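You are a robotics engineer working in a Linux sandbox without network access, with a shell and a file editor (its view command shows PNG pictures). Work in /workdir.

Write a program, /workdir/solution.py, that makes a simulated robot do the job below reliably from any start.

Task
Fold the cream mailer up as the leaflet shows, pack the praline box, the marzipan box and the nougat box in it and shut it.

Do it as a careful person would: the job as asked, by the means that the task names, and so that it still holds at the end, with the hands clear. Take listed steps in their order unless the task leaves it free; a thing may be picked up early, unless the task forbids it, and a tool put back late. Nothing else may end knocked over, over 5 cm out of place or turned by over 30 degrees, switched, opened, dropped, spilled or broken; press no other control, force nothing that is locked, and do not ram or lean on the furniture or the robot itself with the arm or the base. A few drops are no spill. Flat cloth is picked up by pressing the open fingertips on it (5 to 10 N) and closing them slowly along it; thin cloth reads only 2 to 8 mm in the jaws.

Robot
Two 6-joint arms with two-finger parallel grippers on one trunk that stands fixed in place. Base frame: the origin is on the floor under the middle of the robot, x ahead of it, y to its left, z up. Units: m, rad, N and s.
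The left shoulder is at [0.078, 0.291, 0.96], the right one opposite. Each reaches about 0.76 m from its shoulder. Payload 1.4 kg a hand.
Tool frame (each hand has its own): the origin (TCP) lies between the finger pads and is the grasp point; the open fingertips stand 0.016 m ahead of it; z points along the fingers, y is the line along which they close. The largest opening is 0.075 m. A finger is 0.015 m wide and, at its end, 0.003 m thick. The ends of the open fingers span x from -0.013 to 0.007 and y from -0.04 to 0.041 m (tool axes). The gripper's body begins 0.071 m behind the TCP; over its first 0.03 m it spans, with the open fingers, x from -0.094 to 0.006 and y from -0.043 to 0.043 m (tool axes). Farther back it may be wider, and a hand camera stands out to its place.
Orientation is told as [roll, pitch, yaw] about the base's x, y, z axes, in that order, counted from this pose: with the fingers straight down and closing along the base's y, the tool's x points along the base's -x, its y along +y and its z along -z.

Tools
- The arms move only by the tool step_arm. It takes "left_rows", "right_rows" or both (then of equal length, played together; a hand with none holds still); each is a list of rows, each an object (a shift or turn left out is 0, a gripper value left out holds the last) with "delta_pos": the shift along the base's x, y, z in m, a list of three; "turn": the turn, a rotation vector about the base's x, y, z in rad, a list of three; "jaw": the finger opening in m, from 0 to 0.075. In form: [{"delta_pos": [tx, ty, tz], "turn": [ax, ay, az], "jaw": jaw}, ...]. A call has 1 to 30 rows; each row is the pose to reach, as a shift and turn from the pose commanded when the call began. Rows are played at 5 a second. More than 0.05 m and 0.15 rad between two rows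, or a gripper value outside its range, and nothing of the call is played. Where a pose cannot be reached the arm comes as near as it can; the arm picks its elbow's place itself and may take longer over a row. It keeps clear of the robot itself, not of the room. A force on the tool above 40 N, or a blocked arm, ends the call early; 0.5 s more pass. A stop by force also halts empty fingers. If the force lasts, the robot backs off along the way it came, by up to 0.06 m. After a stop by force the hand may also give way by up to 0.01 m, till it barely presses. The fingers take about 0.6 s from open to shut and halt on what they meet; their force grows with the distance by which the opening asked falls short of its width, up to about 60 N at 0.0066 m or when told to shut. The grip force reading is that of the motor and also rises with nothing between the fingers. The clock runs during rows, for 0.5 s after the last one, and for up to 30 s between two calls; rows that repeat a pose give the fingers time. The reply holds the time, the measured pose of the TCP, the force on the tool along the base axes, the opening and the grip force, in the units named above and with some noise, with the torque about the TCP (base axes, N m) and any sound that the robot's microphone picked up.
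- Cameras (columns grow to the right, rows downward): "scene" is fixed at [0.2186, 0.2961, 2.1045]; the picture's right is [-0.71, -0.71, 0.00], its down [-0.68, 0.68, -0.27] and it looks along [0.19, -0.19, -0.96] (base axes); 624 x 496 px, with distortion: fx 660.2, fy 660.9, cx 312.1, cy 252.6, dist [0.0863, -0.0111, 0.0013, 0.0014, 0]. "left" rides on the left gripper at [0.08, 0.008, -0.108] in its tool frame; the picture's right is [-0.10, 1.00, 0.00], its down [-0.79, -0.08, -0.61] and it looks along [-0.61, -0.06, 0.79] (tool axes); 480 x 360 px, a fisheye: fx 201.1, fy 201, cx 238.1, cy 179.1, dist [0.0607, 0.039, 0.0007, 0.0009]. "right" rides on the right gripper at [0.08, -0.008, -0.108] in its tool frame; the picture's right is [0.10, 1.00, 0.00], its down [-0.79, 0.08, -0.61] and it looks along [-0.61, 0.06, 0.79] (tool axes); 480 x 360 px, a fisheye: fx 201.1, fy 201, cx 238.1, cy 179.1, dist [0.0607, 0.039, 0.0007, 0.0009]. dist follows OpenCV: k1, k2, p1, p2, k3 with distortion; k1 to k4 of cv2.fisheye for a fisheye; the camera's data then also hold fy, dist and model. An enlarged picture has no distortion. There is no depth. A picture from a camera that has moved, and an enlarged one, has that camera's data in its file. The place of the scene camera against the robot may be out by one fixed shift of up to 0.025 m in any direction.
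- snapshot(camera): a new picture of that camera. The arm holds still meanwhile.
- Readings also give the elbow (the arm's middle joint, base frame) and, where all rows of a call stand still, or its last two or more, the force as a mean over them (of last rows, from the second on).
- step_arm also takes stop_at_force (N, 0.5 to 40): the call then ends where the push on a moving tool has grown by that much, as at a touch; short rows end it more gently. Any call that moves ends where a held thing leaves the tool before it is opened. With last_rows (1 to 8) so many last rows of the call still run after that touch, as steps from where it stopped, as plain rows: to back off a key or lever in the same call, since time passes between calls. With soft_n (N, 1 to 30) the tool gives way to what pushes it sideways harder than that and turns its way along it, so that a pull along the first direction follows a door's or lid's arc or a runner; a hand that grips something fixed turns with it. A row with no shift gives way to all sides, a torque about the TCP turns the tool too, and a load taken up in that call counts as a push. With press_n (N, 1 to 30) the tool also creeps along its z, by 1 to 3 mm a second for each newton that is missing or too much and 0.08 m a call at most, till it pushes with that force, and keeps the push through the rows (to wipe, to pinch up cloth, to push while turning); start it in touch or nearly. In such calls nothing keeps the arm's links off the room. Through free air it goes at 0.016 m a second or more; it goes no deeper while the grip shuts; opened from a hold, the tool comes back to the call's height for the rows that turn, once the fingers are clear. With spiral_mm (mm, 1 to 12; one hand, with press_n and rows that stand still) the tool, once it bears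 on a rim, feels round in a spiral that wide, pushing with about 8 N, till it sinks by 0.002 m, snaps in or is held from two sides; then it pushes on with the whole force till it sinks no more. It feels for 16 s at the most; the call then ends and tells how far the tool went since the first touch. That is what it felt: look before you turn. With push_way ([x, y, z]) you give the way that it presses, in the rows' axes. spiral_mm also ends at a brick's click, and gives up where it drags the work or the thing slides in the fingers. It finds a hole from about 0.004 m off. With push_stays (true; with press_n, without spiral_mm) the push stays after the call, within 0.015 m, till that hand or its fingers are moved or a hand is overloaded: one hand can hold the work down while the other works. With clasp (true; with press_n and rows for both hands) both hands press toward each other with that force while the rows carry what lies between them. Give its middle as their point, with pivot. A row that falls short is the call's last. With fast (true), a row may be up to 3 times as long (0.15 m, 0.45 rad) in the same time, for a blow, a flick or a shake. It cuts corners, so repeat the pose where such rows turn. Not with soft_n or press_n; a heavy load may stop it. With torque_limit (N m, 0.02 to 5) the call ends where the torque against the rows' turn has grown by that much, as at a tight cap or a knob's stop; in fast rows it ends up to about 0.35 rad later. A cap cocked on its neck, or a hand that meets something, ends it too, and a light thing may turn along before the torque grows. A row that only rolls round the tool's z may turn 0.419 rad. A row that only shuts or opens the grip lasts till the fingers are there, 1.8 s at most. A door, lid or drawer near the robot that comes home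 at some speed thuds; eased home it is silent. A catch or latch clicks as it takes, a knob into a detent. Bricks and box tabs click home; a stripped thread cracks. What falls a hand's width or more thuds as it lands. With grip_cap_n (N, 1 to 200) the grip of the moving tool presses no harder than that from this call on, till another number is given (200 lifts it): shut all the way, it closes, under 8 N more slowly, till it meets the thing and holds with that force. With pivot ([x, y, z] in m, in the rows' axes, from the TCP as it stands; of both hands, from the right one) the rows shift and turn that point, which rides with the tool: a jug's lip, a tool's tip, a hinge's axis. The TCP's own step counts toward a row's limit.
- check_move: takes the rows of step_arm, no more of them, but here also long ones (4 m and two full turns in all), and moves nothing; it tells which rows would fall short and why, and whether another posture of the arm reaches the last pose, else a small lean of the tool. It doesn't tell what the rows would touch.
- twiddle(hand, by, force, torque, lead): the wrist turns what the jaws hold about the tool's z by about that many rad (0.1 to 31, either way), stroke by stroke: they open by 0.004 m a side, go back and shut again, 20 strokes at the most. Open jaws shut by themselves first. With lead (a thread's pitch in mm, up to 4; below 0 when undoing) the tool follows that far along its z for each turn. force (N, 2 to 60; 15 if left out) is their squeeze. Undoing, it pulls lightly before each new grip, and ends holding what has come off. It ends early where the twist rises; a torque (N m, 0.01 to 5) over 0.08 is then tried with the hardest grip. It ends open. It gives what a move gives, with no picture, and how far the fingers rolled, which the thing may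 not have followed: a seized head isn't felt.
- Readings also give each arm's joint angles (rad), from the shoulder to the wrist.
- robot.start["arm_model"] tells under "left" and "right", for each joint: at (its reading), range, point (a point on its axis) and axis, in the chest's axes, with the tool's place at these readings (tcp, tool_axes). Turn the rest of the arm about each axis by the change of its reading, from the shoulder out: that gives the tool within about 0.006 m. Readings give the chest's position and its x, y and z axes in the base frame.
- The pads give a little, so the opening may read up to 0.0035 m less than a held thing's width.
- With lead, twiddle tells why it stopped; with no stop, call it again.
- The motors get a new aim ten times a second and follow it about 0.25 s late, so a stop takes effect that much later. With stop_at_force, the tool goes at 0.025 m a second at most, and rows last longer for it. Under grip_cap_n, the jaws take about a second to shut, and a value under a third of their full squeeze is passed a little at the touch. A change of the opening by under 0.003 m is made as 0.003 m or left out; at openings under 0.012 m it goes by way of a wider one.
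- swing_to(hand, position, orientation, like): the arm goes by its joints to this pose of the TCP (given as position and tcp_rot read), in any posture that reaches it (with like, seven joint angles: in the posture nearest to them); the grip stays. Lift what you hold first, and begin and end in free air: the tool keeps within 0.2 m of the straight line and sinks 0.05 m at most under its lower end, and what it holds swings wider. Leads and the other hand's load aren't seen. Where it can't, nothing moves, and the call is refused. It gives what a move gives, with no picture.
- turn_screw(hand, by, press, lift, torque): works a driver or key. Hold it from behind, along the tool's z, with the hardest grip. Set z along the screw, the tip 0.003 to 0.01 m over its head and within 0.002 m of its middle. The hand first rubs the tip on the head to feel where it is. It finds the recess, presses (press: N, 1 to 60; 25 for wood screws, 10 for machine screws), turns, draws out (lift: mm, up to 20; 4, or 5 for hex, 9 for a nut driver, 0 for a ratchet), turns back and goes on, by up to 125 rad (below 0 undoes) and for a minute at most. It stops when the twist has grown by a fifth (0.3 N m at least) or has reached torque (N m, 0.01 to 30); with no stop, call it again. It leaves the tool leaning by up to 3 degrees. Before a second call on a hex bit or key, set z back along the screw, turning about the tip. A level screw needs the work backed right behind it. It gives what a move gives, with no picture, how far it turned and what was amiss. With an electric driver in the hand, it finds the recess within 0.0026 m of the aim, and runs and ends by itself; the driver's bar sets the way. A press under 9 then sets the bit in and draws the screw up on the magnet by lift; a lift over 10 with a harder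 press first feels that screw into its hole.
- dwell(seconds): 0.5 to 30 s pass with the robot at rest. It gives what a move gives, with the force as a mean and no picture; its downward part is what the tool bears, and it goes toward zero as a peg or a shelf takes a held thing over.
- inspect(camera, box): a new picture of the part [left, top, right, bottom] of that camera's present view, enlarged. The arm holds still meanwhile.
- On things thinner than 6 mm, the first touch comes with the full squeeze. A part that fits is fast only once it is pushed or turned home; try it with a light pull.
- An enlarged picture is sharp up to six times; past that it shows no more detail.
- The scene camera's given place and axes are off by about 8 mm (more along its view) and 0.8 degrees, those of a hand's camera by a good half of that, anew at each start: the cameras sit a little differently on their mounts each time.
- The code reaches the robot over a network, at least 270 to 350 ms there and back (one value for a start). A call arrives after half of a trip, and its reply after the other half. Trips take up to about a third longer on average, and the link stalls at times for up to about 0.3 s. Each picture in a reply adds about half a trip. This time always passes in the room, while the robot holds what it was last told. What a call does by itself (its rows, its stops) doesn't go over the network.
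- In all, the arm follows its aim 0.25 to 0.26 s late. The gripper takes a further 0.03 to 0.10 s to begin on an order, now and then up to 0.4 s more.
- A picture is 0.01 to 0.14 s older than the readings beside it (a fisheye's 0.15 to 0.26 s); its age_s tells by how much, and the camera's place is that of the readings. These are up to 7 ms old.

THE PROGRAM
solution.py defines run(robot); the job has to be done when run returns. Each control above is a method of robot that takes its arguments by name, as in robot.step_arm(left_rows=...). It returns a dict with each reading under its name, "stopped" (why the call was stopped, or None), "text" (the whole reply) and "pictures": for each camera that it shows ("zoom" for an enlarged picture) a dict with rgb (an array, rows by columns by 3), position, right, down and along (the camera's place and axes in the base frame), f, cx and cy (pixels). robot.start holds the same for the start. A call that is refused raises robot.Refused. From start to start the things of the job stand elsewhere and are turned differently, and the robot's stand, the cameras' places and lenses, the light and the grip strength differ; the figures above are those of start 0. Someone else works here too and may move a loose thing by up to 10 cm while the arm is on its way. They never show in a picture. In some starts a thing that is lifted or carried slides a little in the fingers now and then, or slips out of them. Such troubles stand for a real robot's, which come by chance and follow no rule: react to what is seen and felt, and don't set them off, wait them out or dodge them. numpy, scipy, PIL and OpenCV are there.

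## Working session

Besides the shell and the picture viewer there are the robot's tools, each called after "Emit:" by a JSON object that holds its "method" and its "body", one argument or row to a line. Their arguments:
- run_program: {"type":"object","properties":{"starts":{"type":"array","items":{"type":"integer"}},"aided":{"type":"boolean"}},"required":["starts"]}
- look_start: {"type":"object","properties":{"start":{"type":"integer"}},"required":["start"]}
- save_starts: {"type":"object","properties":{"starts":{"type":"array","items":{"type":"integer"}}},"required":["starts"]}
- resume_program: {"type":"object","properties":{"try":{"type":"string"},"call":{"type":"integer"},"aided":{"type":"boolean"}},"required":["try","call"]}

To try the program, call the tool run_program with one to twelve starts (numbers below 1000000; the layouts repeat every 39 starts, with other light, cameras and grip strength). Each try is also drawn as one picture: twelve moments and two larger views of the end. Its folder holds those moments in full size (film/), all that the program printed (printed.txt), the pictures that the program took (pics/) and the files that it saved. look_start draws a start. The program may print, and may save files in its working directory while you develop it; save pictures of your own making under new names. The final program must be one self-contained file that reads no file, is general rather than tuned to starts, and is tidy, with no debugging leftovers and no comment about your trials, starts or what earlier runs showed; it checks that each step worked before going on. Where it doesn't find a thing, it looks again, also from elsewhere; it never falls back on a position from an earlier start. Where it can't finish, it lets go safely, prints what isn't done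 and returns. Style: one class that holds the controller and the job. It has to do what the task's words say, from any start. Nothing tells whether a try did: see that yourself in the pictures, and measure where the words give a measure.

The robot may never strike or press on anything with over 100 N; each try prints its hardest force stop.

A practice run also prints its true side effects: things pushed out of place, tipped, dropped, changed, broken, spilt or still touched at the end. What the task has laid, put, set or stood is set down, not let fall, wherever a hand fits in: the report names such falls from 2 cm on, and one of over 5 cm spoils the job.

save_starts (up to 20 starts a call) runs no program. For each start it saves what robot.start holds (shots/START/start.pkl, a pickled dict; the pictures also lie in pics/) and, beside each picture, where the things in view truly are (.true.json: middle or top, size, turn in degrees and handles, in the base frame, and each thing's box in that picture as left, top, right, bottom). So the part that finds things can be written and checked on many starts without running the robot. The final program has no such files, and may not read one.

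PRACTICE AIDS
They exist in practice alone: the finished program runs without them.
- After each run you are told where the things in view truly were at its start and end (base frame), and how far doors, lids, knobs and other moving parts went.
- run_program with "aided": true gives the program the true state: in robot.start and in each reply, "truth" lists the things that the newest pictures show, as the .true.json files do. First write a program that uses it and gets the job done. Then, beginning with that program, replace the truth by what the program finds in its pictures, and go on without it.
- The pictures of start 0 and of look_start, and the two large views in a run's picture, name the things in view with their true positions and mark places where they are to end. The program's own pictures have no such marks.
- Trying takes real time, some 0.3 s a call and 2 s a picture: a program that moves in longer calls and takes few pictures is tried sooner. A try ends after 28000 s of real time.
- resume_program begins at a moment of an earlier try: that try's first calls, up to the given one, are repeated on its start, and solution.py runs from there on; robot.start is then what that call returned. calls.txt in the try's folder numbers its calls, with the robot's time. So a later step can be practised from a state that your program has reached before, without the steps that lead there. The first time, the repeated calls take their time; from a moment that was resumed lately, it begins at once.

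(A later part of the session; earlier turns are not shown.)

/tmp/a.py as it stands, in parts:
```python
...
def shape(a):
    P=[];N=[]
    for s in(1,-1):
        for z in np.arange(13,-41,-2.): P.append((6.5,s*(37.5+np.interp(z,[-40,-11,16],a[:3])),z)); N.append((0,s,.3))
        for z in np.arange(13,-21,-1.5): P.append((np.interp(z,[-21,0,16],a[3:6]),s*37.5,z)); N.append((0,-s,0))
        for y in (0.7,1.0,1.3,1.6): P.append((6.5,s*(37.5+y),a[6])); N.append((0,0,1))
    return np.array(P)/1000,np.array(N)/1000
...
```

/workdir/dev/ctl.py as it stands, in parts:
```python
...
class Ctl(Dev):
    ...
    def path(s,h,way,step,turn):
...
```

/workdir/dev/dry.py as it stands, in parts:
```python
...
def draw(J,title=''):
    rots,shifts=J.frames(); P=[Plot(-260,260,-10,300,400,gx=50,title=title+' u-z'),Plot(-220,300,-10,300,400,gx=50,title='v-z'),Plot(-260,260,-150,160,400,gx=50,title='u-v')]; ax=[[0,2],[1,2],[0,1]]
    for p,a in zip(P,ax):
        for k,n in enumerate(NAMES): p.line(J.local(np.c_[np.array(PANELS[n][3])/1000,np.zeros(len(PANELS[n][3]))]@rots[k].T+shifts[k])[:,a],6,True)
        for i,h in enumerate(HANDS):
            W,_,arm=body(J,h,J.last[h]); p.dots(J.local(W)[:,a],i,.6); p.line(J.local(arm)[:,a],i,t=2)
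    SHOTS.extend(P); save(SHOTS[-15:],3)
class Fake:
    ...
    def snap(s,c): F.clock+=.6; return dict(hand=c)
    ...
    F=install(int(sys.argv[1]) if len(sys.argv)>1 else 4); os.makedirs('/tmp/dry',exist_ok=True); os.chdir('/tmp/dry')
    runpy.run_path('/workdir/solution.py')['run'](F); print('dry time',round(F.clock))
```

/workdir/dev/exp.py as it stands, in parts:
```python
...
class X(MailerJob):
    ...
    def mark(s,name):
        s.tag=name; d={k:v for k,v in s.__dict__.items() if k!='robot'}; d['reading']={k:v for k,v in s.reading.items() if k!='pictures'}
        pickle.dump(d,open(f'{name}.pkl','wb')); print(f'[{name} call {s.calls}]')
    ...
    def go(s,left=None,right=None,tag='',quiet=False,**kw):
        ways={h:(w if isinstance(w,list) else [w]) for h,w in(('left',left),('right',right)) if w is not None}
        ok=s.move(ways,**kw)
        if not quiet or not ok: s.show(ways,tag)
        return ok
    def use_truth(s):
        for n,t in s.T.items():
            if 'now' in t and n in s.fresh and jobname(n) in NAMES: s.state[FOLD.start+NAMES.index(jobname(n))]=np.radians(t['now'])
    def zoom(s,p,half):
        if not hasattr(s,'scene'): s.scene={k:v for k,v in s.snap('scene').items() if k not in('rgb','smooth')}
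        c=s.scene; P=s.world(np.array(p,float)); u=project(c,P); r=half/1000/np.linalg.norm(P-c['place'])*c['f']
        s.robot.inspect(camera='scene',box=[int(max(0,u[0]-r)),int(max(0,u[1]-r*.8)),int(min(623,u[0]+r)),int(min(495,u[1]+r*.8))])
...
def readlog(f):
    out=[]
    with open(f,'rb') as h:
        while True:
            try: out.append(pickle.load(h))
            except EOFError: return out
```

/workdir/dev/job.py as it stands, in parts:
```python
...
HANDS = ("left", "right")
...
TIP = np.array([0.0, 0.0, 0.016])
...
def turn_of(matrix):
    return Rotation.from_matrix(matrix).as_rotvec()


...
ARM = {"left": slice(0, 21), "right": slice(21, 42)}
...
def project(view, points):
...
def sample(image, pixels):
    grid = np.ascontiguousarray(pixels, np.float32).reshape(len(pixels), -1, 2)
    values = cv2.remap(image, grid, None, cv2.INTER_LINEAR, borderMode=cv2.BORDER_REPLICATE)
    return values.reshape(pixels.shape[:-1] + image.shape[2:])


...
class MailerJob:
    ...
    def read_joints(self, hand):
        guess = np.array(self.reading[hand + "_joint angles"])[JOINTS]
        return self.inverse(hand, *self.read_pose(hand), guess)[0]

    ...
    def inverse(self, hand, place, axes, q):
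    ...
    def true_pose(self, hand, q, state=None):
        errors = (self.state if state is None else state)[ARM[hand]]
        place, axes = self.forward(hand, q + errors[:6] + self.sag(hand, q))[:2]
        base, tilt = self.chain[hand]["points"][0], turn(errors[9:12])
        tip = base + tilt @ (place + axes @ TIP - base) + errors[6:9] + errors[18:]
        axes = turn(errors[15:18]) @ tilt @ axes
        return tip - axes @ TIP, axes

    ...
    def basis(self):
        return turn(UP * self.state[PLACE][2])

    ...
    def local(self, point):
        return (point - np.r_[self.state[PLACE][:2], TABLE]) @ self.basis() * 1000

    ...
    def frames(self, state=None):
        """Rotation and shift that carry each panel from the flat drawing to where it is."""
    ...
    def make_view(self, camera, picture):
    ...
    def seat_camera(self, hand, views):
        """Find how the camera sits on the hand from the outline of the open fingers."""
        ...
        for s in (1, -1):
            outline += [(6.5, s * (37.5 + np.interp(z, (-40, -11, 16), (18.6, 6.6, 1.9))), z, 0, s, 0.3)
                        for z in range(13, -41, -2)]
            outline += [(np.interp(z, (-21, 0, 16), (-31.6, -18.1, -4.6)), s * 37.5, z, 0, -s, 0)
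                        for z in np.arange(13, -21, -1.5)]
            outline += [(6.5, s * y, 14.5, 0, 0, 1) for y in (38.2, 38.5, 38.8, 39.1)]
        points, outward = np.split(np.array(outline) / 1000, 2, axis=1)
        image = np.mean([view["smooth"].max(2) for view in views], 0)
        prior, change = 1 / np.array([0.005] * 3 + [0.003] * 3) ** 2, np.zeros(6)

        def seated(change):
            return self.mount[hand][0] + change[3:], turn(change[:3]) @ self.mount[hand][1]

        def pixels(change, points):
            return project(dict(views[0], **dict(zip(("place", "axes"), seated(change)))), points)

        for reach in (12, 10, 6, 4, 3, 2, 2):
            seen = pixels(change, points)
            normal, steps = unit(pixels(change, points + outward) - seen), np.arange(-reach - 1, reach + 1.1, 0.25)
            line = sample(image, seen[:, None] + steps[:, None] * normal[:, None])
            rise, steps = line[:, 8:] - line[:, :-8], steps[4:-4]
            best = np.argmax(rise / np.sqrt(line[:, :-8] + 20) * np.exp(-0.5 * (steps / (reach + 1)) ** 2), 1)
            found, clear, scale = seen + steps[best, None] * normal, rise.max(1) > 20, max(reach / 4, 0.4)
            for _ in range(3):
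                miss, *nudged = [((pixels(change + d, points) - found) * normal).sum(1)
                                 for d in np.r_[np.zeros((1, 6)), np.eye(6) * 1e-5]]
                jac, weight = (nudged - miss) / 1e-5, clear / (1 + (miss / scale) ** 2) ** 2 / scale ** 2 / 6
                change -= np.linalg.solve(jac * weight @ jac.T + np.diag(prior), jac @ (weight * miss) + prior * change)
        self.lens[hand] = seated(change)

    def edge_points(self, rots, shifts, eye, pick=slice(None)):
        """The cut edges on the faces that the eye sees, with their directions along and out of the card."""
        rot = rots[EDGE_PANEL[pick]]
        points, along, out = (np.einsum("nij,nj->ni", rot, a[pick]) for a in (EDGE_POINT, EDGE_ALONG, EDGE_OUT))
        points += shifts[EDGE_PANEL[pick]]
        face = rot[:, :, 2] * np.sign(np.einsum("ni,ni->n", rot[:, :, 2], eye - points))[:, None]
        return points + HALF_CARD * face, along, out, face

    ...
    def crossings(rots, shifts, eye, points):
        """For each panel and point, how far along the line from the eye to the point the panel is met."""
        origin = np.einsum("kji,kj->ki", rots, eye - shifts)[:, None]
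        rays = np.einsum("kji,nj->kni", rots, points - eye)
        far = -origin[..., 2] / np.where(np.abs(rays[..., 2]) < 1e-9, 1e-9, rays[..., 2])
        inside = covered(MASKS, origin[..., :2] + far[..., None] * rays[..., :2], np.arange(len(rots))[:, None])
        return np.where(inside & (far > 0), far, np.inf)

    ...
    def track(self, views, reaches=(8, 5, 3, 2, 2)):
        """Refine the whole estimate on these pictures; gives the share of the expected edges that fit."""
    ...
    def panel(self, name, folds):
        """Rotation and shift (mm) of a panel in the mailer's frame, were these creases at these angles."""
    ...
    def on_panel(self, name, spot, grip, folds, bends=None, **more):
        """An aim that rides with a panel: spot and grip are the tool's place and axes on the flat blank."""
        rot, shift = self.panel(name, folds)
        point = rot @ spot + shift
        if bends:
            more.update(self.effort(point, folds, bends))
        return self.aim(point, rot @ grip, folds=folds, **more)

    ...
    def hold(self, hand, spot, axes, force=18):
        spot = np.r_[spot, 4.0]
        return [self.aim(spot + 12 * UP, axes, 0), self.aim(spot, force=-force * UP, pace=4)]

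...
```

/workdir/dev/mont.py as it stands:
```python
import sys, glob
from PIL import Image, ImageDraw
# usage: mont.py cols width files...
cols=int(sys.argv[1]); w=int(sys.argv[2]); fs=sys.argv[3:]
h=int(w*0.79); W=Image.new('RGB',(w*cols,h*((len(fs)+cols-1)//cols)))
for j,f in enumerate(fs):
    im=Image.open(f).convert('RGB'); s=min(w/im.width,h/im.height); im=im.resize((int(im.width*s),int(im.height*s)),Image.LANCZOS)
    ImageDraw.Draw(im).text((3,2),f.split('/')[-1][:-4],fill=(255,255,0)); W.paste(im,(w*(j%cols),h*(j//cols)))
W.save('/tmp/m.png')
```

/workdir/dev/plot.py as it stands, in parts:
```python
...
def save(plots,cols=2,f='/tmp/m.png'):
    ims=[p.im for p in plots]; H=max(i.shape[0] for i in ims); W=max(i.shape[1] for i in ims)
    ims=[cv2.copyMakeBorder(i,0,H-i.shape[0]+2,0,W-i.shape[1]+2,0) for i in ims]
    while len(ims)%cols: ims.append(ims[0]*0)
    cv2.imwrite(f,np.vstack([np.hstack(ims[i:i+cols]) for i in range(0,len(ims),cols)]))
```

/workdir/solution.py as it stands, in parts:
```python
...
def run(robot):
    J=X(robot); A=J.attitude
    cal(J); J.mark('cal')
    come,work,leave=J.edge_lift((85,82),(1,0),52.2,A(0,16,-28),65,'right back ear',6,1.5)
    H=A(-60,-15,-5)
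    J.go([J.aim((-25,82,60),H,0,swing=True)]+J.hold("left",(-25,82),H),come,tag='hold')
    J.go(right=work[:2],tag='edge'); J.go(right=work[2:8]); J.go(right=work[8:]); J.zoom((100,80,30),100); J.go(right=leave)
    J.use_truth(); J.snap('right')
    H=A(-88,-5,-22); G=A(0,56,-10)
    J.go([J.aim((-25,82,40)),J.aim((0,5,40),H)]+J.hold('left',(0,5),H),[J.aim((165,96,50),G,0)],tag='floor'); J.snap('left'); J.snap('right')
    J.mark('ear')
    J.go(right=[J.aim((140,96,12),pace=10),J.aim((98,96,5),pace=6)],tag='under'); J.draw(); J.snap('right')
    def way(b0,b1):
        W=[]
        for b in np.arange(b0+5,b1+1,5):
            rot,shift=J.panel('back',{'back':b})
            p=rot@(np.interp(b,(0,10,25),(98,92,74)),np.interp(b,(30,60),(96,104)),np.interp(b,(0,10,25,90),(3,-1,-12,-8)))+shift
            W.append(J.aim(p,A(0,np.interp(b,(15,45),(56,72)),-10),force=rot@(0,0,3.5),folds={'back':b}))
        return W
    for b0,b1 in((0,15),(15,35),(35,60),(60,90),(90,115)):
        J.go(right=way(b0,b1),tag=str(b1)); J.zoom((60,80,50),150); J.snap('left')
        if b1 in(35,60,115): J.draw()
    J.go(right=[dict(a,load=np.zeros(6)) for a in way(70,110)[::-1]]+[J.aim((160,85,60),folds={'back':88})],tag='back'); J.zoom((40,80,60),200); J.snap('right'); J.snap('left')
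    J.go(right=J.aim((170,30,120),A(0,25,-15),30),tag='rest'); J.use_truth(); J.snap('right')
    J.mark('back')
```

View /tmp/m.png

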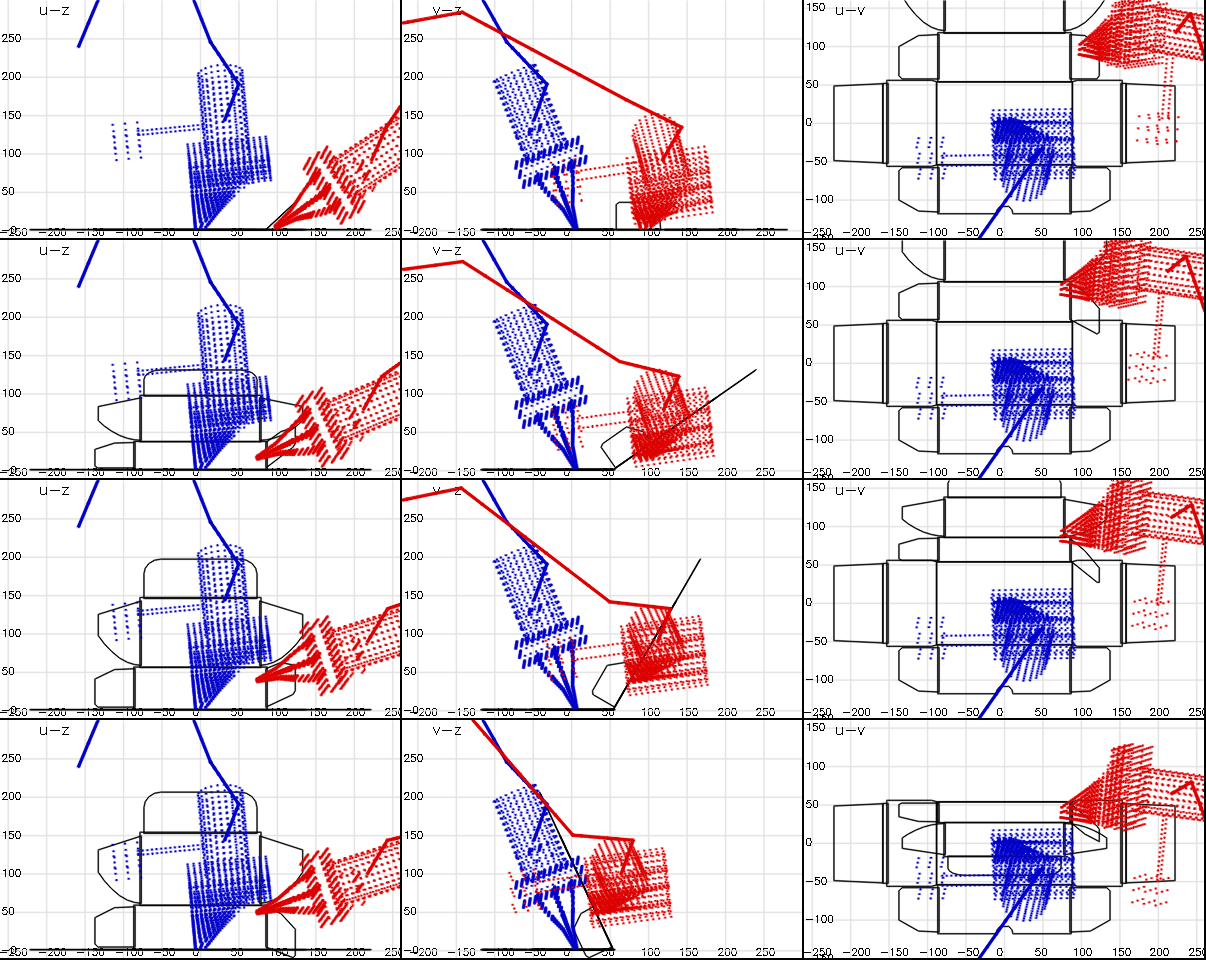

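```bash
cd /workdir
python3 - <<'EOF'
s=open('/workdir/solution.py').read()
a=s.index("    H=A(-88,-5,-22)")
s=s[:a]+'''    H=A(-88,-10,-24); G=A(0,56,-10)
    J.go([J.aim((-25,82,40)),J.aim((-10,-3,40),H)]+J.hold('left',(-10,-3),H),[J.aim((165,92,50),G,0)],tag='floor'); J.snap('left'); J.snap('right')
    J.mark('ear')
    J.go(right=[J.aim((140,92,12),pace=10),J.aim((98,92,5),pace=6)],tag='under'); J.snap('right')
    def way(b0,b1):
        W=[]
        for b in np.arange(b0+5,b1+1,5):
            rot,shift=J.panel('back',{'back':b})
            p=rot@(np.interp(b,(0,10,30),(98,92,77)),np.interp(b,(30,60),(92,96)),np.interp(b,(0,10,30,90),(3,0,-9,-8)))+shift
            W.append(J.aim(p,A(0,np.interp(b,(20,60),(56,74)),-10),force=rot@(0,0,3.5),folds={'back':b}))
        return W
    for b0,b1 in((0,15),(15,35),(35,60),(60,90)):
        J.go(right=way(b0,b1),tag=str(b1)); J.zoom((60,80,50),150); J.snap('left')
    J.go(right=[dict(a,load=np.zeros(6)) for a in way(50,80)[::-1]]+[J.aim((170,95,60),folds={'back':68})],tag='back'); J.snap('right')
    P=A(20,25,-45)
    J.go(right=[J.aim((170,0,80),P),J.aim((115,-10,70))],tag='front'); J.use_truth(); J.snap('right'); J.zoom((60,80,50),150)
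    J.mark('wall')
    W=[J.on_panel('right back ear',np.array([124,84,4.]),np.eye(3),{'right back ear':e}) for e in(75,60,45,30,15,0,-15,-28)]
    for w in W: del w['axes']
    W[0]['folds']=W[1]['folds']={}
    J.go(right=W[:6],tag='flat',pace=6); J.draw(); J.go(right=W[6:],tag='neg',pace=6); J.draw(); J.zoom((60,80,50),150); J.snap('right')
    J.go(right=[J.aim((135,20,50),folds={'right back ear':0}),J.aim((190,40,70),A(0,60,-15)),J.aim((160,95,45),A(0,70,-10))],tag='round'); J.snap('right')
    J.go(right=way(50,110),tag='over'); J.draw(); J.zoom((60,80,50),150); J.snap('left')
    J.go(right=[dict(a,load=np.zeros(6)) for a in way(70,100)[::-1]]+[J.aim((170,85,60),folds={'back':88})],tag='back')
    J.go(right=J.aim((170,0,120),A(0,25,-15),30),tag='rest'); J.use_truth(); J.snap('right'); J.zoom((40,80,60),200)
    J.mark('back')
'''
s=s.replace("H=A(-60,-15,-5)","H=A(-60,-20,-5)").replace("(-25,82","(-35,82")
open('/workdir/solution.py','w').write(s)
EOF
python3 dev/dry.py 12 2>&1 | tail -20
```

```text
   run:20 cal:5 (6 rows) left joint3 -2@1, right joint3 -1@1
[100. 100. 100. 100. 100. 100. 100. 100. 100.] [421. 167. -84.] 421,167,-84 
[cal] 42s
[ear] 66s
   run:29 (13 rows) right~right back ear -4@13
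   run:38 (4 rows) right~right back ear -4@2
   run:38 (4 rows) right~right back ear -5@1, right~right wing -5@4
   run:38 (5 rows) right~right back ear -4@1, right~right wing -4@1
   run:38 (6 rows) right~right back ear -0@1
   run:39 (11 rows) right~right back ear -2@1
[wall] 89s
   run:46 (19 rows) hands -11@9
   run:48 (14 rows) right~right back ear -5@3
   run:49 (11 rows) right~right back ear -5@6
[back] 112s
dry time 112
```

Emit:
{"method": "run_program", "body": {
  "starts": [12],
  "aided": true
}}

```text
start 12: the program ran to its end; ended at 121 s after 62 calls; force stops 0; side effects: parcel is still touched; picture: runs/020_start12/film.png
truly, at the start (base frame, m): cream mailer middle [0.421, 0.167, 0.721], turned -84.0 degrees; praline box middle [0.623, -0.085, 0.739], turned -102.0 degrees; cream mailer inside top [0.425, 0.168, 0.723], turned -84.0 degrees; marzipan box middle [0.607, -0.161, 0.738], turned -102.0 degrees; nougat box middle [0.59, -0.237, 0.738], turned -102.0 degrees; cream mailer front wall middle [0.336, 0.158, 0.721], turned to 0.0 degrees (shut 90.0, open 0.0); cream mailer right front ear middle [0.348, 0.05, 0.721], turned to -0.0 degrees (shut 90.0, open 0.0); cream mailer right outer wall middle [0.433, 0.048, 0.721], turned to -0.0 degrees (shut 90.0, open 0.0); cream mailer left front ear middle [0.326, 0.267, 0.721], turned to -0.0 degrees (shut 90.0, open 0.0); cream mailer right wall top middle [0.437, 0.013, 0.721], turned to 0.0 degrees (shut 90.0, open 0.0); cream mailer right inner wall middle [0.441, -0.021, 0.721], turned to 0.0 degrees (shut 90.0, open 0.0); cream mailer left outer wall middle [0.408, 0.287, 0.721], turned to -0.0 degrees (shut 90.0, open 0.0); cream mailer back wall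 middle [0.506, 0.176, 0.721], turned to -0.0 degrees (shut 90.0, open 0.0); cream mailer right back ear middle [0.516, 0.068, 0.721], turned to 0.0 degrees (shut 90.0, open 0.0); cream mailer left wall top middle [0.405, 0.321, 0.721], turned to 0.0 degrees (shut 90.0, open 0.0); cream mailer left back ear middle [0.493, 0.284, 0.721], turned to 0.0 degrees (shut 90.0, open 0.0)
truly, at the end (base frame, m): cream mailer middle [0.425, 0.177, 0.721], turned -77.0 degrees; praline box middle [0.623, -0.085, 0.739], turned -102.0 degrees; cream mailer inside top [0.429, 0.178, 0.723], turned -77.0 degrees; marzipan box middle [0.607, -0.161, 0.738], turned -102.0 degrees; nougat box middle [0.59, -0.237, 0.738], turned -102.0 degrees; cream mailer front wall middle [0.342, 0.159, 0.722], turned to 0.0 degrees (shut 90.0, open 0.0); cream mailer left front ear middle [0.319, 0.265, 0.722], turned to 0.0 degrees (shut 90.0, open 0.0); cream mailer left outer wall middle [0.399, 0.294, 0.722], turned to 0.0 degrees (shut 90.0, open 0.0); cream mailer back wall middle [0.508, 0.196, 0.722], turned to 0.0 degrees (shut 90.0, open 0.0); cream mailer left wall top middle [0.391, 0.328, 0.722], turned to -0.0 degrees (shut 90.0, open 0.0); cream mailer right inner wall middle [0.466, -0.007, 0.722], turned to -0.0 degrees (shut 90.0, open 0.0); cream mailer right wall top middle [0.459, 0.026, 0.722], turned to 0.0 degrees (shut 90.0, open 0.0); cream mailer right front ear middle [0.367, 0.053, 0.722], turned to 0.0 degrees (shut 90.0, open 0.0); cream mailer right outer wall middle [0.451, 0.06, 0.722], turned to 0.0 degrees (shut 90.0, open 0.0); cream mailer left back ear middle [0.483, 0.302, 0.722], turned to 0.0 degrees (shut 90.0, open 0.0); cream mailer left inner wall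 middle [0.383, 0.362, 0.722], turned to -0.0 degrees (shut 90.0, open 0.0)
truly, parts that move: cream mailer front wall turns from 90 (shut) to 0 (open) degrees: 0 at the start, 0 to 0 on the way, 0 at the end; cream mailer right front ear turns from 90 (shut) to 0 (open) degrees: -0 at the start, -0 to -0 on the way, 0 at the end; cream mailer right outer wall turns from 90 (shut) to 0 (open) degrees: -0 at the start, -0 to -0 on the way, 0 at the end; cream mailer left front ear turns from 90 (shut) to 0 (open) degrees: -0 at the start, -0 to -0 on the way, 0 at the end; cream mailer right wall top turns from 90 (shut) to 0 (open) degrees: 0 at the start, 0 to 0 on the way, 0 at the end; cream mailer right inner wall turns from 90 (shut) to 0 (open) degrees: 0 at the start, 0 to 0 on the way, -0 at the end; cream mailer left outer wall turns from 90 (shut) to 0 (open) degrees: -0 at the start, -0 to -0 on the way, 0 at the end; cream mailer back wall turns from 90 (shut) to 0 (open) degrees: -0 at the start, -0 to -0 on the way, 0 at the end
[86. 90. 88. 80. 82. 94. 85. 83. 91.] [416.9 169.6 -84.2] 421,167,-84 
[cal call 19]
hold 49s l=-44,68,-8 e=-9,-14,-12 r=3 F=0,-2,14 w=0 r=147,80,23 e=2,-2,-4 r=1 F=-0,1,-0 w=40   | 421,167,-84 
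edge 52s r=140,75,1 e=2,-6,0 r=2 F=7,-0,1 w=40   | 421,168,-84 
 55s r=138,76,12 e=8,-6,-15 r=2 F=5,0,-1 w=40   | 421,168,-84 RBE=13
 59s r=123,76,37 e=16,-6,-11 r=3 F=7,-2,4 w=40   | 421,168,-84 RBE=49
 62s r=147,80,53 e=-1,-2,-6 r=1 F=-2,3,0 w=40   | 421,168,-84 RBE=23
floor 68s l=-20,-28,-10 e=-10,-25,-14 r=6 F=-0,-3,18 w=0 r=165,93,54 e=-0,1,4 r=1 F=1,-4,1 w=0   | 421,168,-84 RBE=23
[ear call 30]
under 73s r=121,112,12 e=23,20,7 r=4 F=8,-3,3 w=0   | 424,175,-79 RBE=17
15 75s r=78,92,31 e=-11,1,22 r=3 F=-0,-1,-0 w=0   | 425,177,-77 RBE=24
35 78s r=68,82,33 e=-9,-9,16 r=4 F=1,-1,2 w=0   | 425,177,-77 RBE=24
60 81s r=70,68,42 e=-7,-14,8 r=4 F=-1,3,-2 w=0   | 425,177,-77 RBE=24
90 85s r=73,39,33 e=-4,-23,-11 r=5 F=-1,3,-3 w=0   | 425,177,-77 RBE=24
back 89s r=168,95,52 e=-2,-0,-8 r=0 F=-1,3,-2 w=0   | 425,177,-77 RBE=24
front 93s r=118,-10,74 e=3,-0,4 r=0 F=2,-2,0 w=0   | 425,177,-77 RBE=24
[wall call 49]
flat 101s r=121,85,12 e=-3,1,6 r=1 F=-1,-1,1 w=0   | 425,177,-77 RBE=10
neg 103s r=115,92,3 e=-6,8,17 r=3 F=1,-1,3 w=0   | 425,177,-77 
round 108s r=161,98,50 e=1,3,5 r=1 F=0,-5,1 w=0   | 425,177,-77 RBE=10
over 113s r=76,23,28 e=-2,-24,-16 r=5 F=-0,2,-2 w=0   | 425,177,-77 RBE=10
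back 117s r=170,83,52 e=0,-2,-8 r=1 F=1,2,-2 w=0   | 425,177,-77 RBE=10
rest 120s r=171,-1,115 e=1,-0,-5 r=0 F=-1,1,-1 w=30   | 425,177,-77 RBE=10?
[back call 62]
```

```bash
cd /workdir/runs/020_start12; ls pics | tr '\n' ' '; python3 ../../dev/mont.py 3 420 pics/025_zoom.png pics/029_left.png pics/030_right.png pics/032_right.png pics/034_zoom.png pics/037_zoom.png
```

```text
000_left.json 000_left.png 000_right.json 000_right.png 000_scene.json 000_scene.png 002_left.json 002_left.png 005_left.json 005_left.png 007_left.json 007_left.png 010_left.json 010_left.png 013_left.json 013_left.png 017_right.json 017_right.png 019_right.json 019_right.png 022_right.json 022_right.png 024_right.json 024_right.png 031_scene.json 031_scene.png 032_zoom.json 032_zoom.png 034_right.json 034_right.png 037_left.json 037_left.png 038_right.json 038_right.png 040_right.json 040_right.png 043_zoom.json 043_zoom.png 044_left.json 044_left.png 047_zoom.json 047_zoom.png 048_left.json 048_left.png 050_zoom.json 050_zoom.png 051_left.json 051_left.png 054_zoom.json 054_zoom.png 055_left.json 055_left.png 057_right.json 057_right.png 060_right.json 060_right.png 061_zoom.json 061_zoom.png 065_zoom.json 065_zoom.png 066_right.json 066_right.png 069_right.json 069_right.png 071_zoom.json 071_zoom.png 072_left.json 072_left.png 076_right.json 076_right.png 077_zoom.json 077_zoom.png Traceback (most recent call last):
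  File "/workdir/runs/020_start12/../../dev/mont.py", line 7, in <module>
    im=Image.open(f).convert('RGB'); s=min(w/im.width,h/im.height); im=im.resize((int(im.width*s),int(im.height*s)),Image.LANCZOS)
       ~~~~~~~~~~^^^
    fp = builtins.open(filename, "rb")
FileNotFoundError: [Errno 2] No such file or directory: 'pics/025_zoom.png'
```

```bash
cd /workdir/runs/020_start12; cut -c1-150 calls.txt | head -14; wc -l calls.txt; python3 ../../dev/mont.py 3 420 pics/032_zoom.png pics/037_left.png pics/038_right.png pics/040_right.png pics/043_zoom.png pics/044_left.png
```

```text
1 2.1 s step_arm
2 2.5 s snapshot
3 5.8 s step_arm
4 6.2 s snapshot
5 10.0 s step_arm
6 10.5 s snapshot
7 14.2 s step_arm
8 14.5 s snapshot
9 20.5 s step_arm
10 20.9 s snapshot
11 24.8 s step_arm
12 30.6 s step_arm
13 31.0 s snapshot
14 34.8 s step_arm
62 calls.txt
```

View /tmp/m.png

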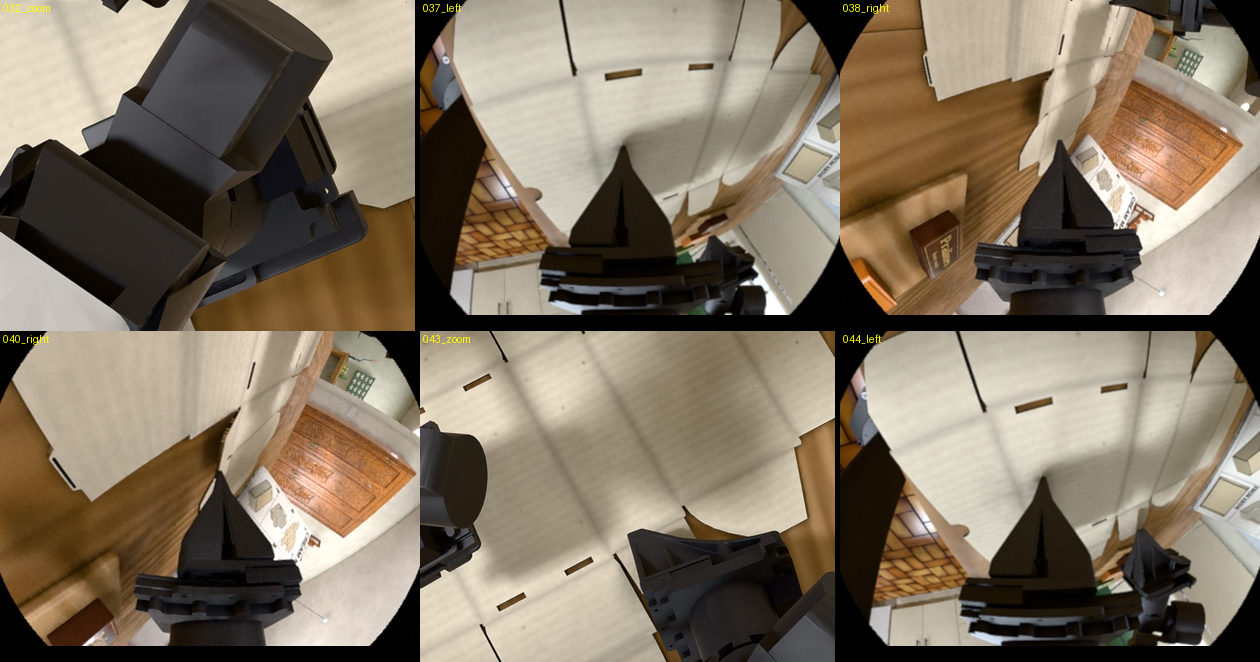

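```bash
cd /workdir; cat > dev/replay.py <<'EOF'
import sys,json; sys.path.insert(0,'/workdir/dev')
from exp import *
from PIL import Image
def load(run):
    """log entries; snapshots get 'pic' (dict) and 'file'"""
    d=glob.glob(f'/workdir/runs/{run}*')[0]; L=readlog(d+'/log.pkl'); files=[f for f in sorted(glob.glob(d+'/pics/*.png')) if not f.split('/')[-1].startswith('000')]
    shots=[e for e in L if e['name'] in('snapshot','inspect')]; files=files[len(files)-len(shots):]
    for e,f in zip(shots,files):
        e['file']=f; e['cam']=f[:-4].split('_')[-1]
    return d,L
def picture(e):
    p=json.load(open(e['file'][:-4]+'.json')); p['rgb']=np.array(Image.open(e['file']).convert('RGB')); return p
def job_at(d,e,cls=MailerJob):
    J=cls.__new__(cls); J.__dict__.update(pickle.load(open(sorted(glob.glob(d+'/*.pkl'),key=lambda f:'log.pkl' in f)[0],'rb')))
    J.state=e['state'].copy(); J.lens=e['lens']; J.last=e['last']; J.reading=e['reading']; J.T=e['T']
    if e['cov'] is not None: J.cov=e['cov'].astype(float)
    return J
EOF
cat runs/020_start12/pics/037_left.json | tr -d '\n ' | cut -c1-600; echo; cat > /tmp/t.py <<'EOF'
import sys; sys.path.insert(0,'/workdir/dev')
from replay import *
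d,L=load('020')
print(np.round(L[-1]['state'][ARM['left']]*1000)); print(np.round(L[-1]['state'][ARM['right']]*1000))
for e in L:
    if e.get('cam')in HANDS and e['call']<34:
        J=job_at(d,e); h=e['cam']; J.state[:45]=L[-1]['state'][:45]; J.lens=L[-1]['lens']; v=J.make_view(h,picture(e)); p,R=J.true_pose(h,v['q']); t0=J.local(p+R@TIP)
        J.cov=np.eye(len(J.state))*1e-12; a=ARM[h].start
        for i in range(9,12): J.cov[a+i,a+i]=.05**2
        for i in range(6,9): J.cov[a+i,a+i]=.02**2
        f=J.track([v],(30,24,16,10,6,4,2.5,2)); p2,R2=J.true_pose(h,v['q'])
        print(e['call'],h,e['file'][-14:],t0,J.local(p2+R2@TIP)-t0,np.degrees(turn_of(R2@R.T))@J.basis(),round(f,2),np.degrees(v['q']).round())
EOF
python3 /tmp/t.py
```

```text
{"position":[0.3405,0.2797,0.8235],"right":[0.9464,0.0939,0.3089],"down":[-0.1599,-0.6949,0.7011],"along":[0.2805,-0.7129,-0.6426],"f":201.1,"cx":238.1,"cy":179.1,"fy":201.0,"dist":[0.0607,0.039,0.0007,0.0009],"model":"fisheye","age_s":0.209}

[  0.  14. -23.  23.  27. -30.  -3.   0. -13.  -2.  -9.   0.  -5.   5.  -3.  -1.  -2.  -1.   2.  -1.   0.]
[-5. 17.  9. 20. 32. -4.  3. -0. -3. 23.  1. -4. -4.  2.  5.  3. -2. -2.  0. -2.  0.]
2 left s/002_left.png [-40.8 -63.1 231. ] [-2.4 -2.6 -1. ] [-0.3 -0.   0. ] 0.86 [17. 17. 86. 77. 90. 17.]
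4 left s/005_left.png [ -5.9  43.4 124.2] [ 0.7 -2.3 -1.4] [-0.4  0.4  0.1] 0.91 [ 16.  42.  72.  63.  80. -28.]
6 left s/007_left.png [22.1 32.  89. ] [-5.2  0.3  0.5] [-0.1 -0.1  0.4] 0.91 [ 30.  33.  98.  34. 114.  23.]
8 left s/010_left.png [ 51.    7.3 110.9] [-0.3 -4.8 -1.8] [-0.1  0.1 -0. ] 0.84 [21. 47. 68. 70. 88. 51.]
10 left s/013_left.png [-57.4   5.4  90.9] [ 0.1  0.1 -0. ] [0. 0. 0.] 0.82 [ 16.  13. 127.  17.  87. -56.]
13 right /017_right.png [108.1   2.4 103.4] [ 0.4 -2.9 -0.8] [-0.  -0.1  0. ] 0.94 [40. 47. 72. 38. 82. 36.]
15 right /019_right.png [105.9 -15.9  72.5] [-3.2  5.5  0.5] [-0.4 -0.2 -0. ] 0.85 [ 49.  45.  81.  29.  86. -36.]
17 right /022_right.png [121.   73.9  62.2] [-4.5 -2.4 -2.1] [-0.2 -0.2  0.6] 0.92 [26. 58. 76.  8. 51. 35.]
19 right /024_right.png [146.5  60.3  48.9] [ 0.6 -0.4  0.3] [ 0.  0. -0.] 0.9 [36. 57. 64. 34. 87. 21.]
27 right /034_right.png [127.2  78.9  58.3] [-0.9 -3.6 -0.5] [ 0.1 -0.   0.1] 0.8 [37. 54. 70. 22. 90. 30.]
29 left s/037_left.png [-20.1 -27.2 -10.1] [-0.9  1.5  3.4] [0.6 0.2 0.1] 0.67 [ 26.  30. 134.  -5.  91. -54.]
30 right /038_right.png [163.7  93.4  54. ] [-2.7 -3.4  0.1] [-0.5 -0.4  0.2] 0.76 [19. 66. 65. 17. 39. 27.]
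32 right /040_right.png [119.9 113.   12. ] [13.7 -1.  -4.9] [-1.8  0.2 -2.2] 0.42 [23. 76. 55. 10. 44. 35.]
```

```bash
cd /workdir; cat >> dev/replay.py <<'EOF'
def overlay(J,v,scale=2,box=None,title='',state=None,extra=()):
    im=cv2.resize(v['rgb'],None,fx=scale,fy=scale,interpolation=cv2.INTER_CUBIC); rots,shifts=J.frames(state)
    pts=J.edge_points(rots,shifts,v['place'])[0]; met=J.crossings(rots,shifts,v['place'],pts); met[EDGE_PANEL,np.arange(len(pts))]=np.inf; vis=met.min(0)>.99
    def dot(P,c):
        for x,y in (project(v,P)+.5)*scale-.5:
            if 0<=x<im.shape[1] and 0<=y<im.shape[0]: cv2.circle(im,(int(x*16),int(y*16)),14,c,-1,cv2.LINE_AA,4)
    dot(pts[vis],(255,0,0))
    if v.get('hand'):
        h=v['hand']; R=v['axes']@J.lens[h][1].T; p=v['place']-R@J.lens[h][0]; w=v['jaw']*500
        F=np.array([(6.5,s*(w+np.interp(z,(-40,-11,16),(18.6,6.6,1.9))),z) for s in(1,-1) for z in range(16,-41,-4)])/1000; dot(p+F@R.T,(0,255,0))
    for P,c in extra: dot(P,c)
    if box: im=im[box[1]*scale:box[3]*scale,box[0]*scale:box[2]*scale]
    im=np.ascontiguousarray(im); cv2.putText(im,title,(4,14),0,.5,(255,255,0),1,cv2.LINE_AA); return im
def sheet(ims,cols,w=None):
    if w: ims=[cv2.resize(i,(w,int(i.shape[0]*w/i.shape[1])),interpolation=cv2.INTER_AREA) for i in ims]
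    H=max(i.shape[0] for i in ims); W=max(i.shape[1] for i in ims); o=np.zeros((H*-(-len(ims)//cols),W*cols,3),np.uint8)
    for k,i in enumerate(ims): o[k//cols*H:k//cols*H+i.shape[0],k%cols*W:k%cols*W+i.shape[1]]=i
    Image.fromarray(o).save('/tmp/m.png')
EOF
cat > /tmp/t.py <<'EOF'
import sys; sys.path.insert(0,'/workdir/dev')
from replay import *
d,L=load('020'); ims=[]
for e in L:
    if e['call'] in(10,29):
        J=job_at(d,e); h=e['cam']; J.state[:45]=L[-1]['state'][:45]; J.lens=L[-1]['lens']; v=J.make_view(h,picture(e))
        ims.append(overlay(J,v,2,(80,0,400,300),'before'))
        print(J.lens[h][0]*1000,J.mount[h][0]*1000,v['jaw'])
sheet(ims,2)
EOF
python3 /tmp/t.py
```

```text
[  80.1    9.2 -108.4] [  79.5    7.5 -108.2] 0.075
[  80.1    9.2 -108.4] [  79.5    7.5 -108.2] 0.0
```

View /tmp/m.png

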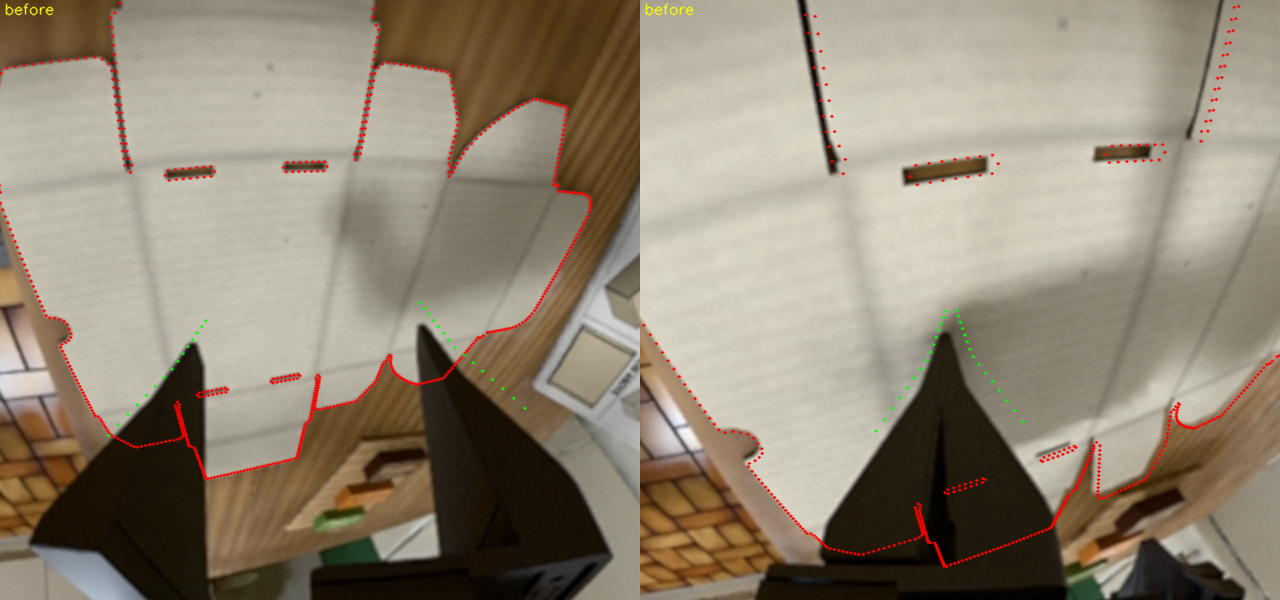

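```bash
cd /workdir; python3 - <<'EOF'
s=open('dev/job.py').read()
old="        for reach in (12, 10, 6, 4, 3, 2, 2):\n            seen = pixels(change, points)\n"
new='''        shifts = np.stack(np.meshgrid(*[np.arange(-0.015, 0.0151, 0.0015)] * 3), -1).reshape(-1, 1, 3)
        inner, outer = (np.log(sample(image, pixels(change, points + d * outward - shifts)) + 15) for d in (-1.5, 1.5))
        change[3:] = shifts[np.argmax(np.minimum(outer - inner, 0.5).mean(1))]
        for reach in (4, 3, 2, 2):
            seen = pixels(change, points)
'''
assert old in s
s=s.replace(old,new).replace("prior, change = 1 / np.array([0.005] * 3 + [0.003] * 3) ** 2","prior, change = 1 / np.array([0.005] * 3 + [0.004] * 3) ** 2")
s=s.replace("        self.lens[hand] = seated(change)\n","        self.lens[hand] = seated(change)\n        return np.mean(clear & (np.abs(miss) < 1))\n")
open('dev/job.py','w').write(s)
EOF
cat > /tmp/t.py <<'EOF'
import sys; sys.path.insert(0,'/workdir/dev')
from replay import *
import dry
d,L=load('020'); ims=[]
for h in HANDS:
    E=[e for e in L if e.get('cam')==h][:4]; J=job_at(d,E[0]); V=[job_at(d,e).make_view(h,picture(e)) for e in E]
    t=time.time(); print(J.seat_camera(h,V),(J.lens[h][0]-J.mount[h][0])*1000,np.degrees(turn_of(J.lens[h][1]@J.mount[h][1].T)),time.time()-t)
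    for v in V: print('   ',round(J.seat_camera(h,[v]),2),(J.lens[h][0]-J.mount[h][0])*1000)
R=[]
for s in range(39):
    st=pickle.load(open(f'/workdir/shots/{s}/start.pkl','rb')); J=MailerJob(dry.Fake(st))
    for h in HANDS:
        v=J.make_view(h,st['pictures'][h]); f=J.seat_camera(h,[v]); R.append(np.r_[s,f*100,(J.lens[h][0]-J.mount[h][0])*1000])
R=np.array(R); print(np.sort(R[:,1]).round()); print(R[:,2:].mean(0),R[:,2:].std(0),np.abs(R[:,2:]).max(0)); print(R[R[:,0]==12]); print(R[R[:,1]<60])
EOF
python3 /tmp/t.py
```

```text
1.0 [-0.2  3.5 12.6] [-0.1  0.1 -0. ] 0.24031424522399902
    0.78 [-0.3  3.7 10. ]
    1.0 [-0.2  3.5 12.6]
    0.96 [-0.4  3.6 12.9]
    0.85 [-0.5  3.6 10.3]
1.0 [-0.9 -9.   3.6] [-0.   0.   0.1] 0.1742115020751953
    0.94 [-0.8 -9.   3.2]
    0.99 [-0.7 -9.   4.2]
    1.0 [-0.9 -8.9  3.7]
    1.0 [-0.9 -8.9  3.7]
[ 22.  29.  53.  56.  69.  83.  83.  87.  88.  90.  91.  91.  92.  92.  94.  94.  94.  94.  95.  95.  95.  96.  96.  96.  96.  96.  96.  97.  97.  97.  97.  97.  97.
  97.  98.  98.  98.  98.  98.  98.  99.  99.  99.  99.  99.  99.  99.  99.  99.  99.  99.  99.  99.  99.  99. 100. 100. 100. 100. 100. 100. 100. 100. 100. 100. 100.
 100. 100. 100. 100. 100. 100. 100. 100. 100. 100. 100. 100.]
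[-0.6 -0.1  0.8] [3.8 3.2 3.9] [ 8.5  8.9 11.6]
[[12.  28.7 -3.8  2.5  1.3]
 [12.  83.3 -0.9 -8.9  2.7]]
[[ 6.  22.2 -4.6  3.2  3.2]
 [12.  28.7 -3.8  2.5  1.3]
 [20.  52.8 -4.7 -6.1  9.2]
 [31.  55.6 -1.1 -2.1 -3.9]]
```

```bash
cd /workdir; sed -i 's/np.arange(-0.015, 0.0151, 0.0015)/np.arange(-0.018, 0.0181, 0.0015)/' dev/job.py
cat > /tmp/t.py <<'EOF'
import sys; sys.path.insert(0,'/workdir/dev')
from replay import *
d,L=load('020'); prev={}
np.set_printoptions(precision=0,suppress=True,formatter={'float':lambda x:f'{x:5.0f}'})
for e in L:
    if e['name']!='step_arm': continue
    J=job_at(d,e); J.reading=e['reply']; h='right'
    q=J.read_joints(h); qc=J.inverse(h,*e['sent'][h],q)[0]; qa=e['last'][h]['q']
    if h in prev and np.abs(qc-prev[h]).max()>1e-3:
        print(e['call'],'moved',(qc-prev[h])*1000,' cmd-read',(qc-q)*1000,' aim-read',(qa-q)*1000,'load',e['last'][h]['load'][:3])
    prev[h]=qc
EOF
python3 /tmp/t.py
```

```text
12 moved [  878   758  -442  -738  -136   809]  cmd-read [    2     3     1   -14    -1     5]  aim-read [    2     3     1   -14    -1     5] load [    0     0     0]
14 moved [  144   -41   178  -151    61 -1265]  cmd-read [    2    -9     8    -7    -1    -7]  aim-read [    2    -9     8    -7    -1    -7] load [    0     0     0]
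16 moved [ -392   238  -104  -368  -609  1232]  cmd-read [   -3    10    -0    -7    -9    -0]  aim-read [   -3    10    -0    -7    -9    -0] load [    0     0     0]
18 moved [  173   -24  -209   464   635  -235]  cmd-read [    2    -7     2    -5     5    -1]  aim-read [    2    -7     2    -5     5    -1] load [    0     0     0]
20 moved [   16    -2   149  -307    39   157]  cmd-read [    2    -6     1    -7     1     6]  aim-read [    2    -6     1    -7     1     6] load [    0     0     0]
21 moved [   47    67   -32   -99   -86    35]  cmd-read [   37     5   -13   -84   -82    25]  aim-read [    1     7    -3   -29    10    -1] load [   -1     6    -1]
22 moved [   13   -29   -42    90     9    10]  cmd-read [   44   -16   -19   -50   -87    28]  aim-read [    7   -19   -13    -1     3     3] load [   -1     6    -2]
23 moved [   26    50  -121   166    54    23]  cmd-read [   32    23    -2   -37   -83    23]  aim-read [    9    -6   -14   -33   -26     7] load [   -0     4    -5]
26 moved [  -89  -144   160   -56    24   -72]  cmd-read [   -4   -12     0     1    -6    -6]  aim-read [   -4   -12     0     1    -6    -6] load [    0     0     0]
28 moved [ -311   227  -111   -87  -891   -59]  cmd-read [   -2    16   -15    11    -8    -5]  aim-read [   -2    16   -15    11    -8    -5] load [    0     0     0]
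31 moved [  120   182  -159  -134    64   150]  cmd-read [   43    22    -4    -0   -27     9]  aim-read [   43    22    -4    -0   -27     9] load [    0     0     0]
33 moved [   22   -22   -23   -14   -41    33]  cmd-read [   -6     6   -10     8   -16    -3]  aim-read [  -10    27    -0    21    35   -16] load [   -1    -0     3]
36 moved [    4    26    39  -154  -100    91]  cmd-read [   -3     2    -5    -9    -5     6]  aim-read [  -12    18     0    -8    55    -6] load [   -2    -0     3]
39 moved [  -16     8   155  -374  -149   196]  cmd-read [    0     4     5   -22    -8    16]  aim-read [  -14     9     2   -29    57     7] load [   -3    -0     2]
42 moved [   16   -81   182   -75    19     7]  cmd-read [    1   -14     0     2    -3    -1]  aim-read [  -15   -21   -11   -23    55    -3] load [   -3    -0     0]
45 moved [ -201   -51  -126   420   -57  -312]  cmd-read [   -5   -19     5    19    -8   -11]  aim-read [   -5   -19     5    19    -8   -11] load [    0     0     0]
47 moved [  556  -628   876  -413  1306  -345]  cmd-read [    4    16   -13     3     2     3]  aim-read [    4    16   -13     3     2     3] load [    0     0     0]
50 moved [ -153   359  -374     7  -117   -99]  cmd-read [   -2    12     1    -4     4    -0]  aim-read [   -2    12     1    -4     4    -0] load [    0     0     0]
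51 moved [    4    58   -23   -34     3     3]  cmd-read [   -2    22     2    21    -0     2]  aim-read [   -2    22     2    22    -0     2] load [    0     0     0]
54 moved [ -385   245  -509   443 -1154   440]  cmd-read [    0    15    -2    -7   -10     7]  aim-read [    0    15    -2    -7   -10     7] load [    0     0     0]
56 moved [  188   -16   259  -483    41   319]  cmd-read [    2   -10     2   -11     1     2]  aim-read [  -13   -25   -13   -44    45     5] load [   -3    -0    -1]
59 moved [ -211   -37  -138   351  -111  -263]  cmd-read [   -0   -13    -6    13    -3    -4]  aim-read [   -0   -13    -6    13    -3    -4] load [    0     0     0]
60 moved [  278  -588   280   658   904  -187]  cmd-read [    2    -7    -6     9     3     3]  aim-read [    2    -7    -6     9     3     3] load [    0     0     0]
```

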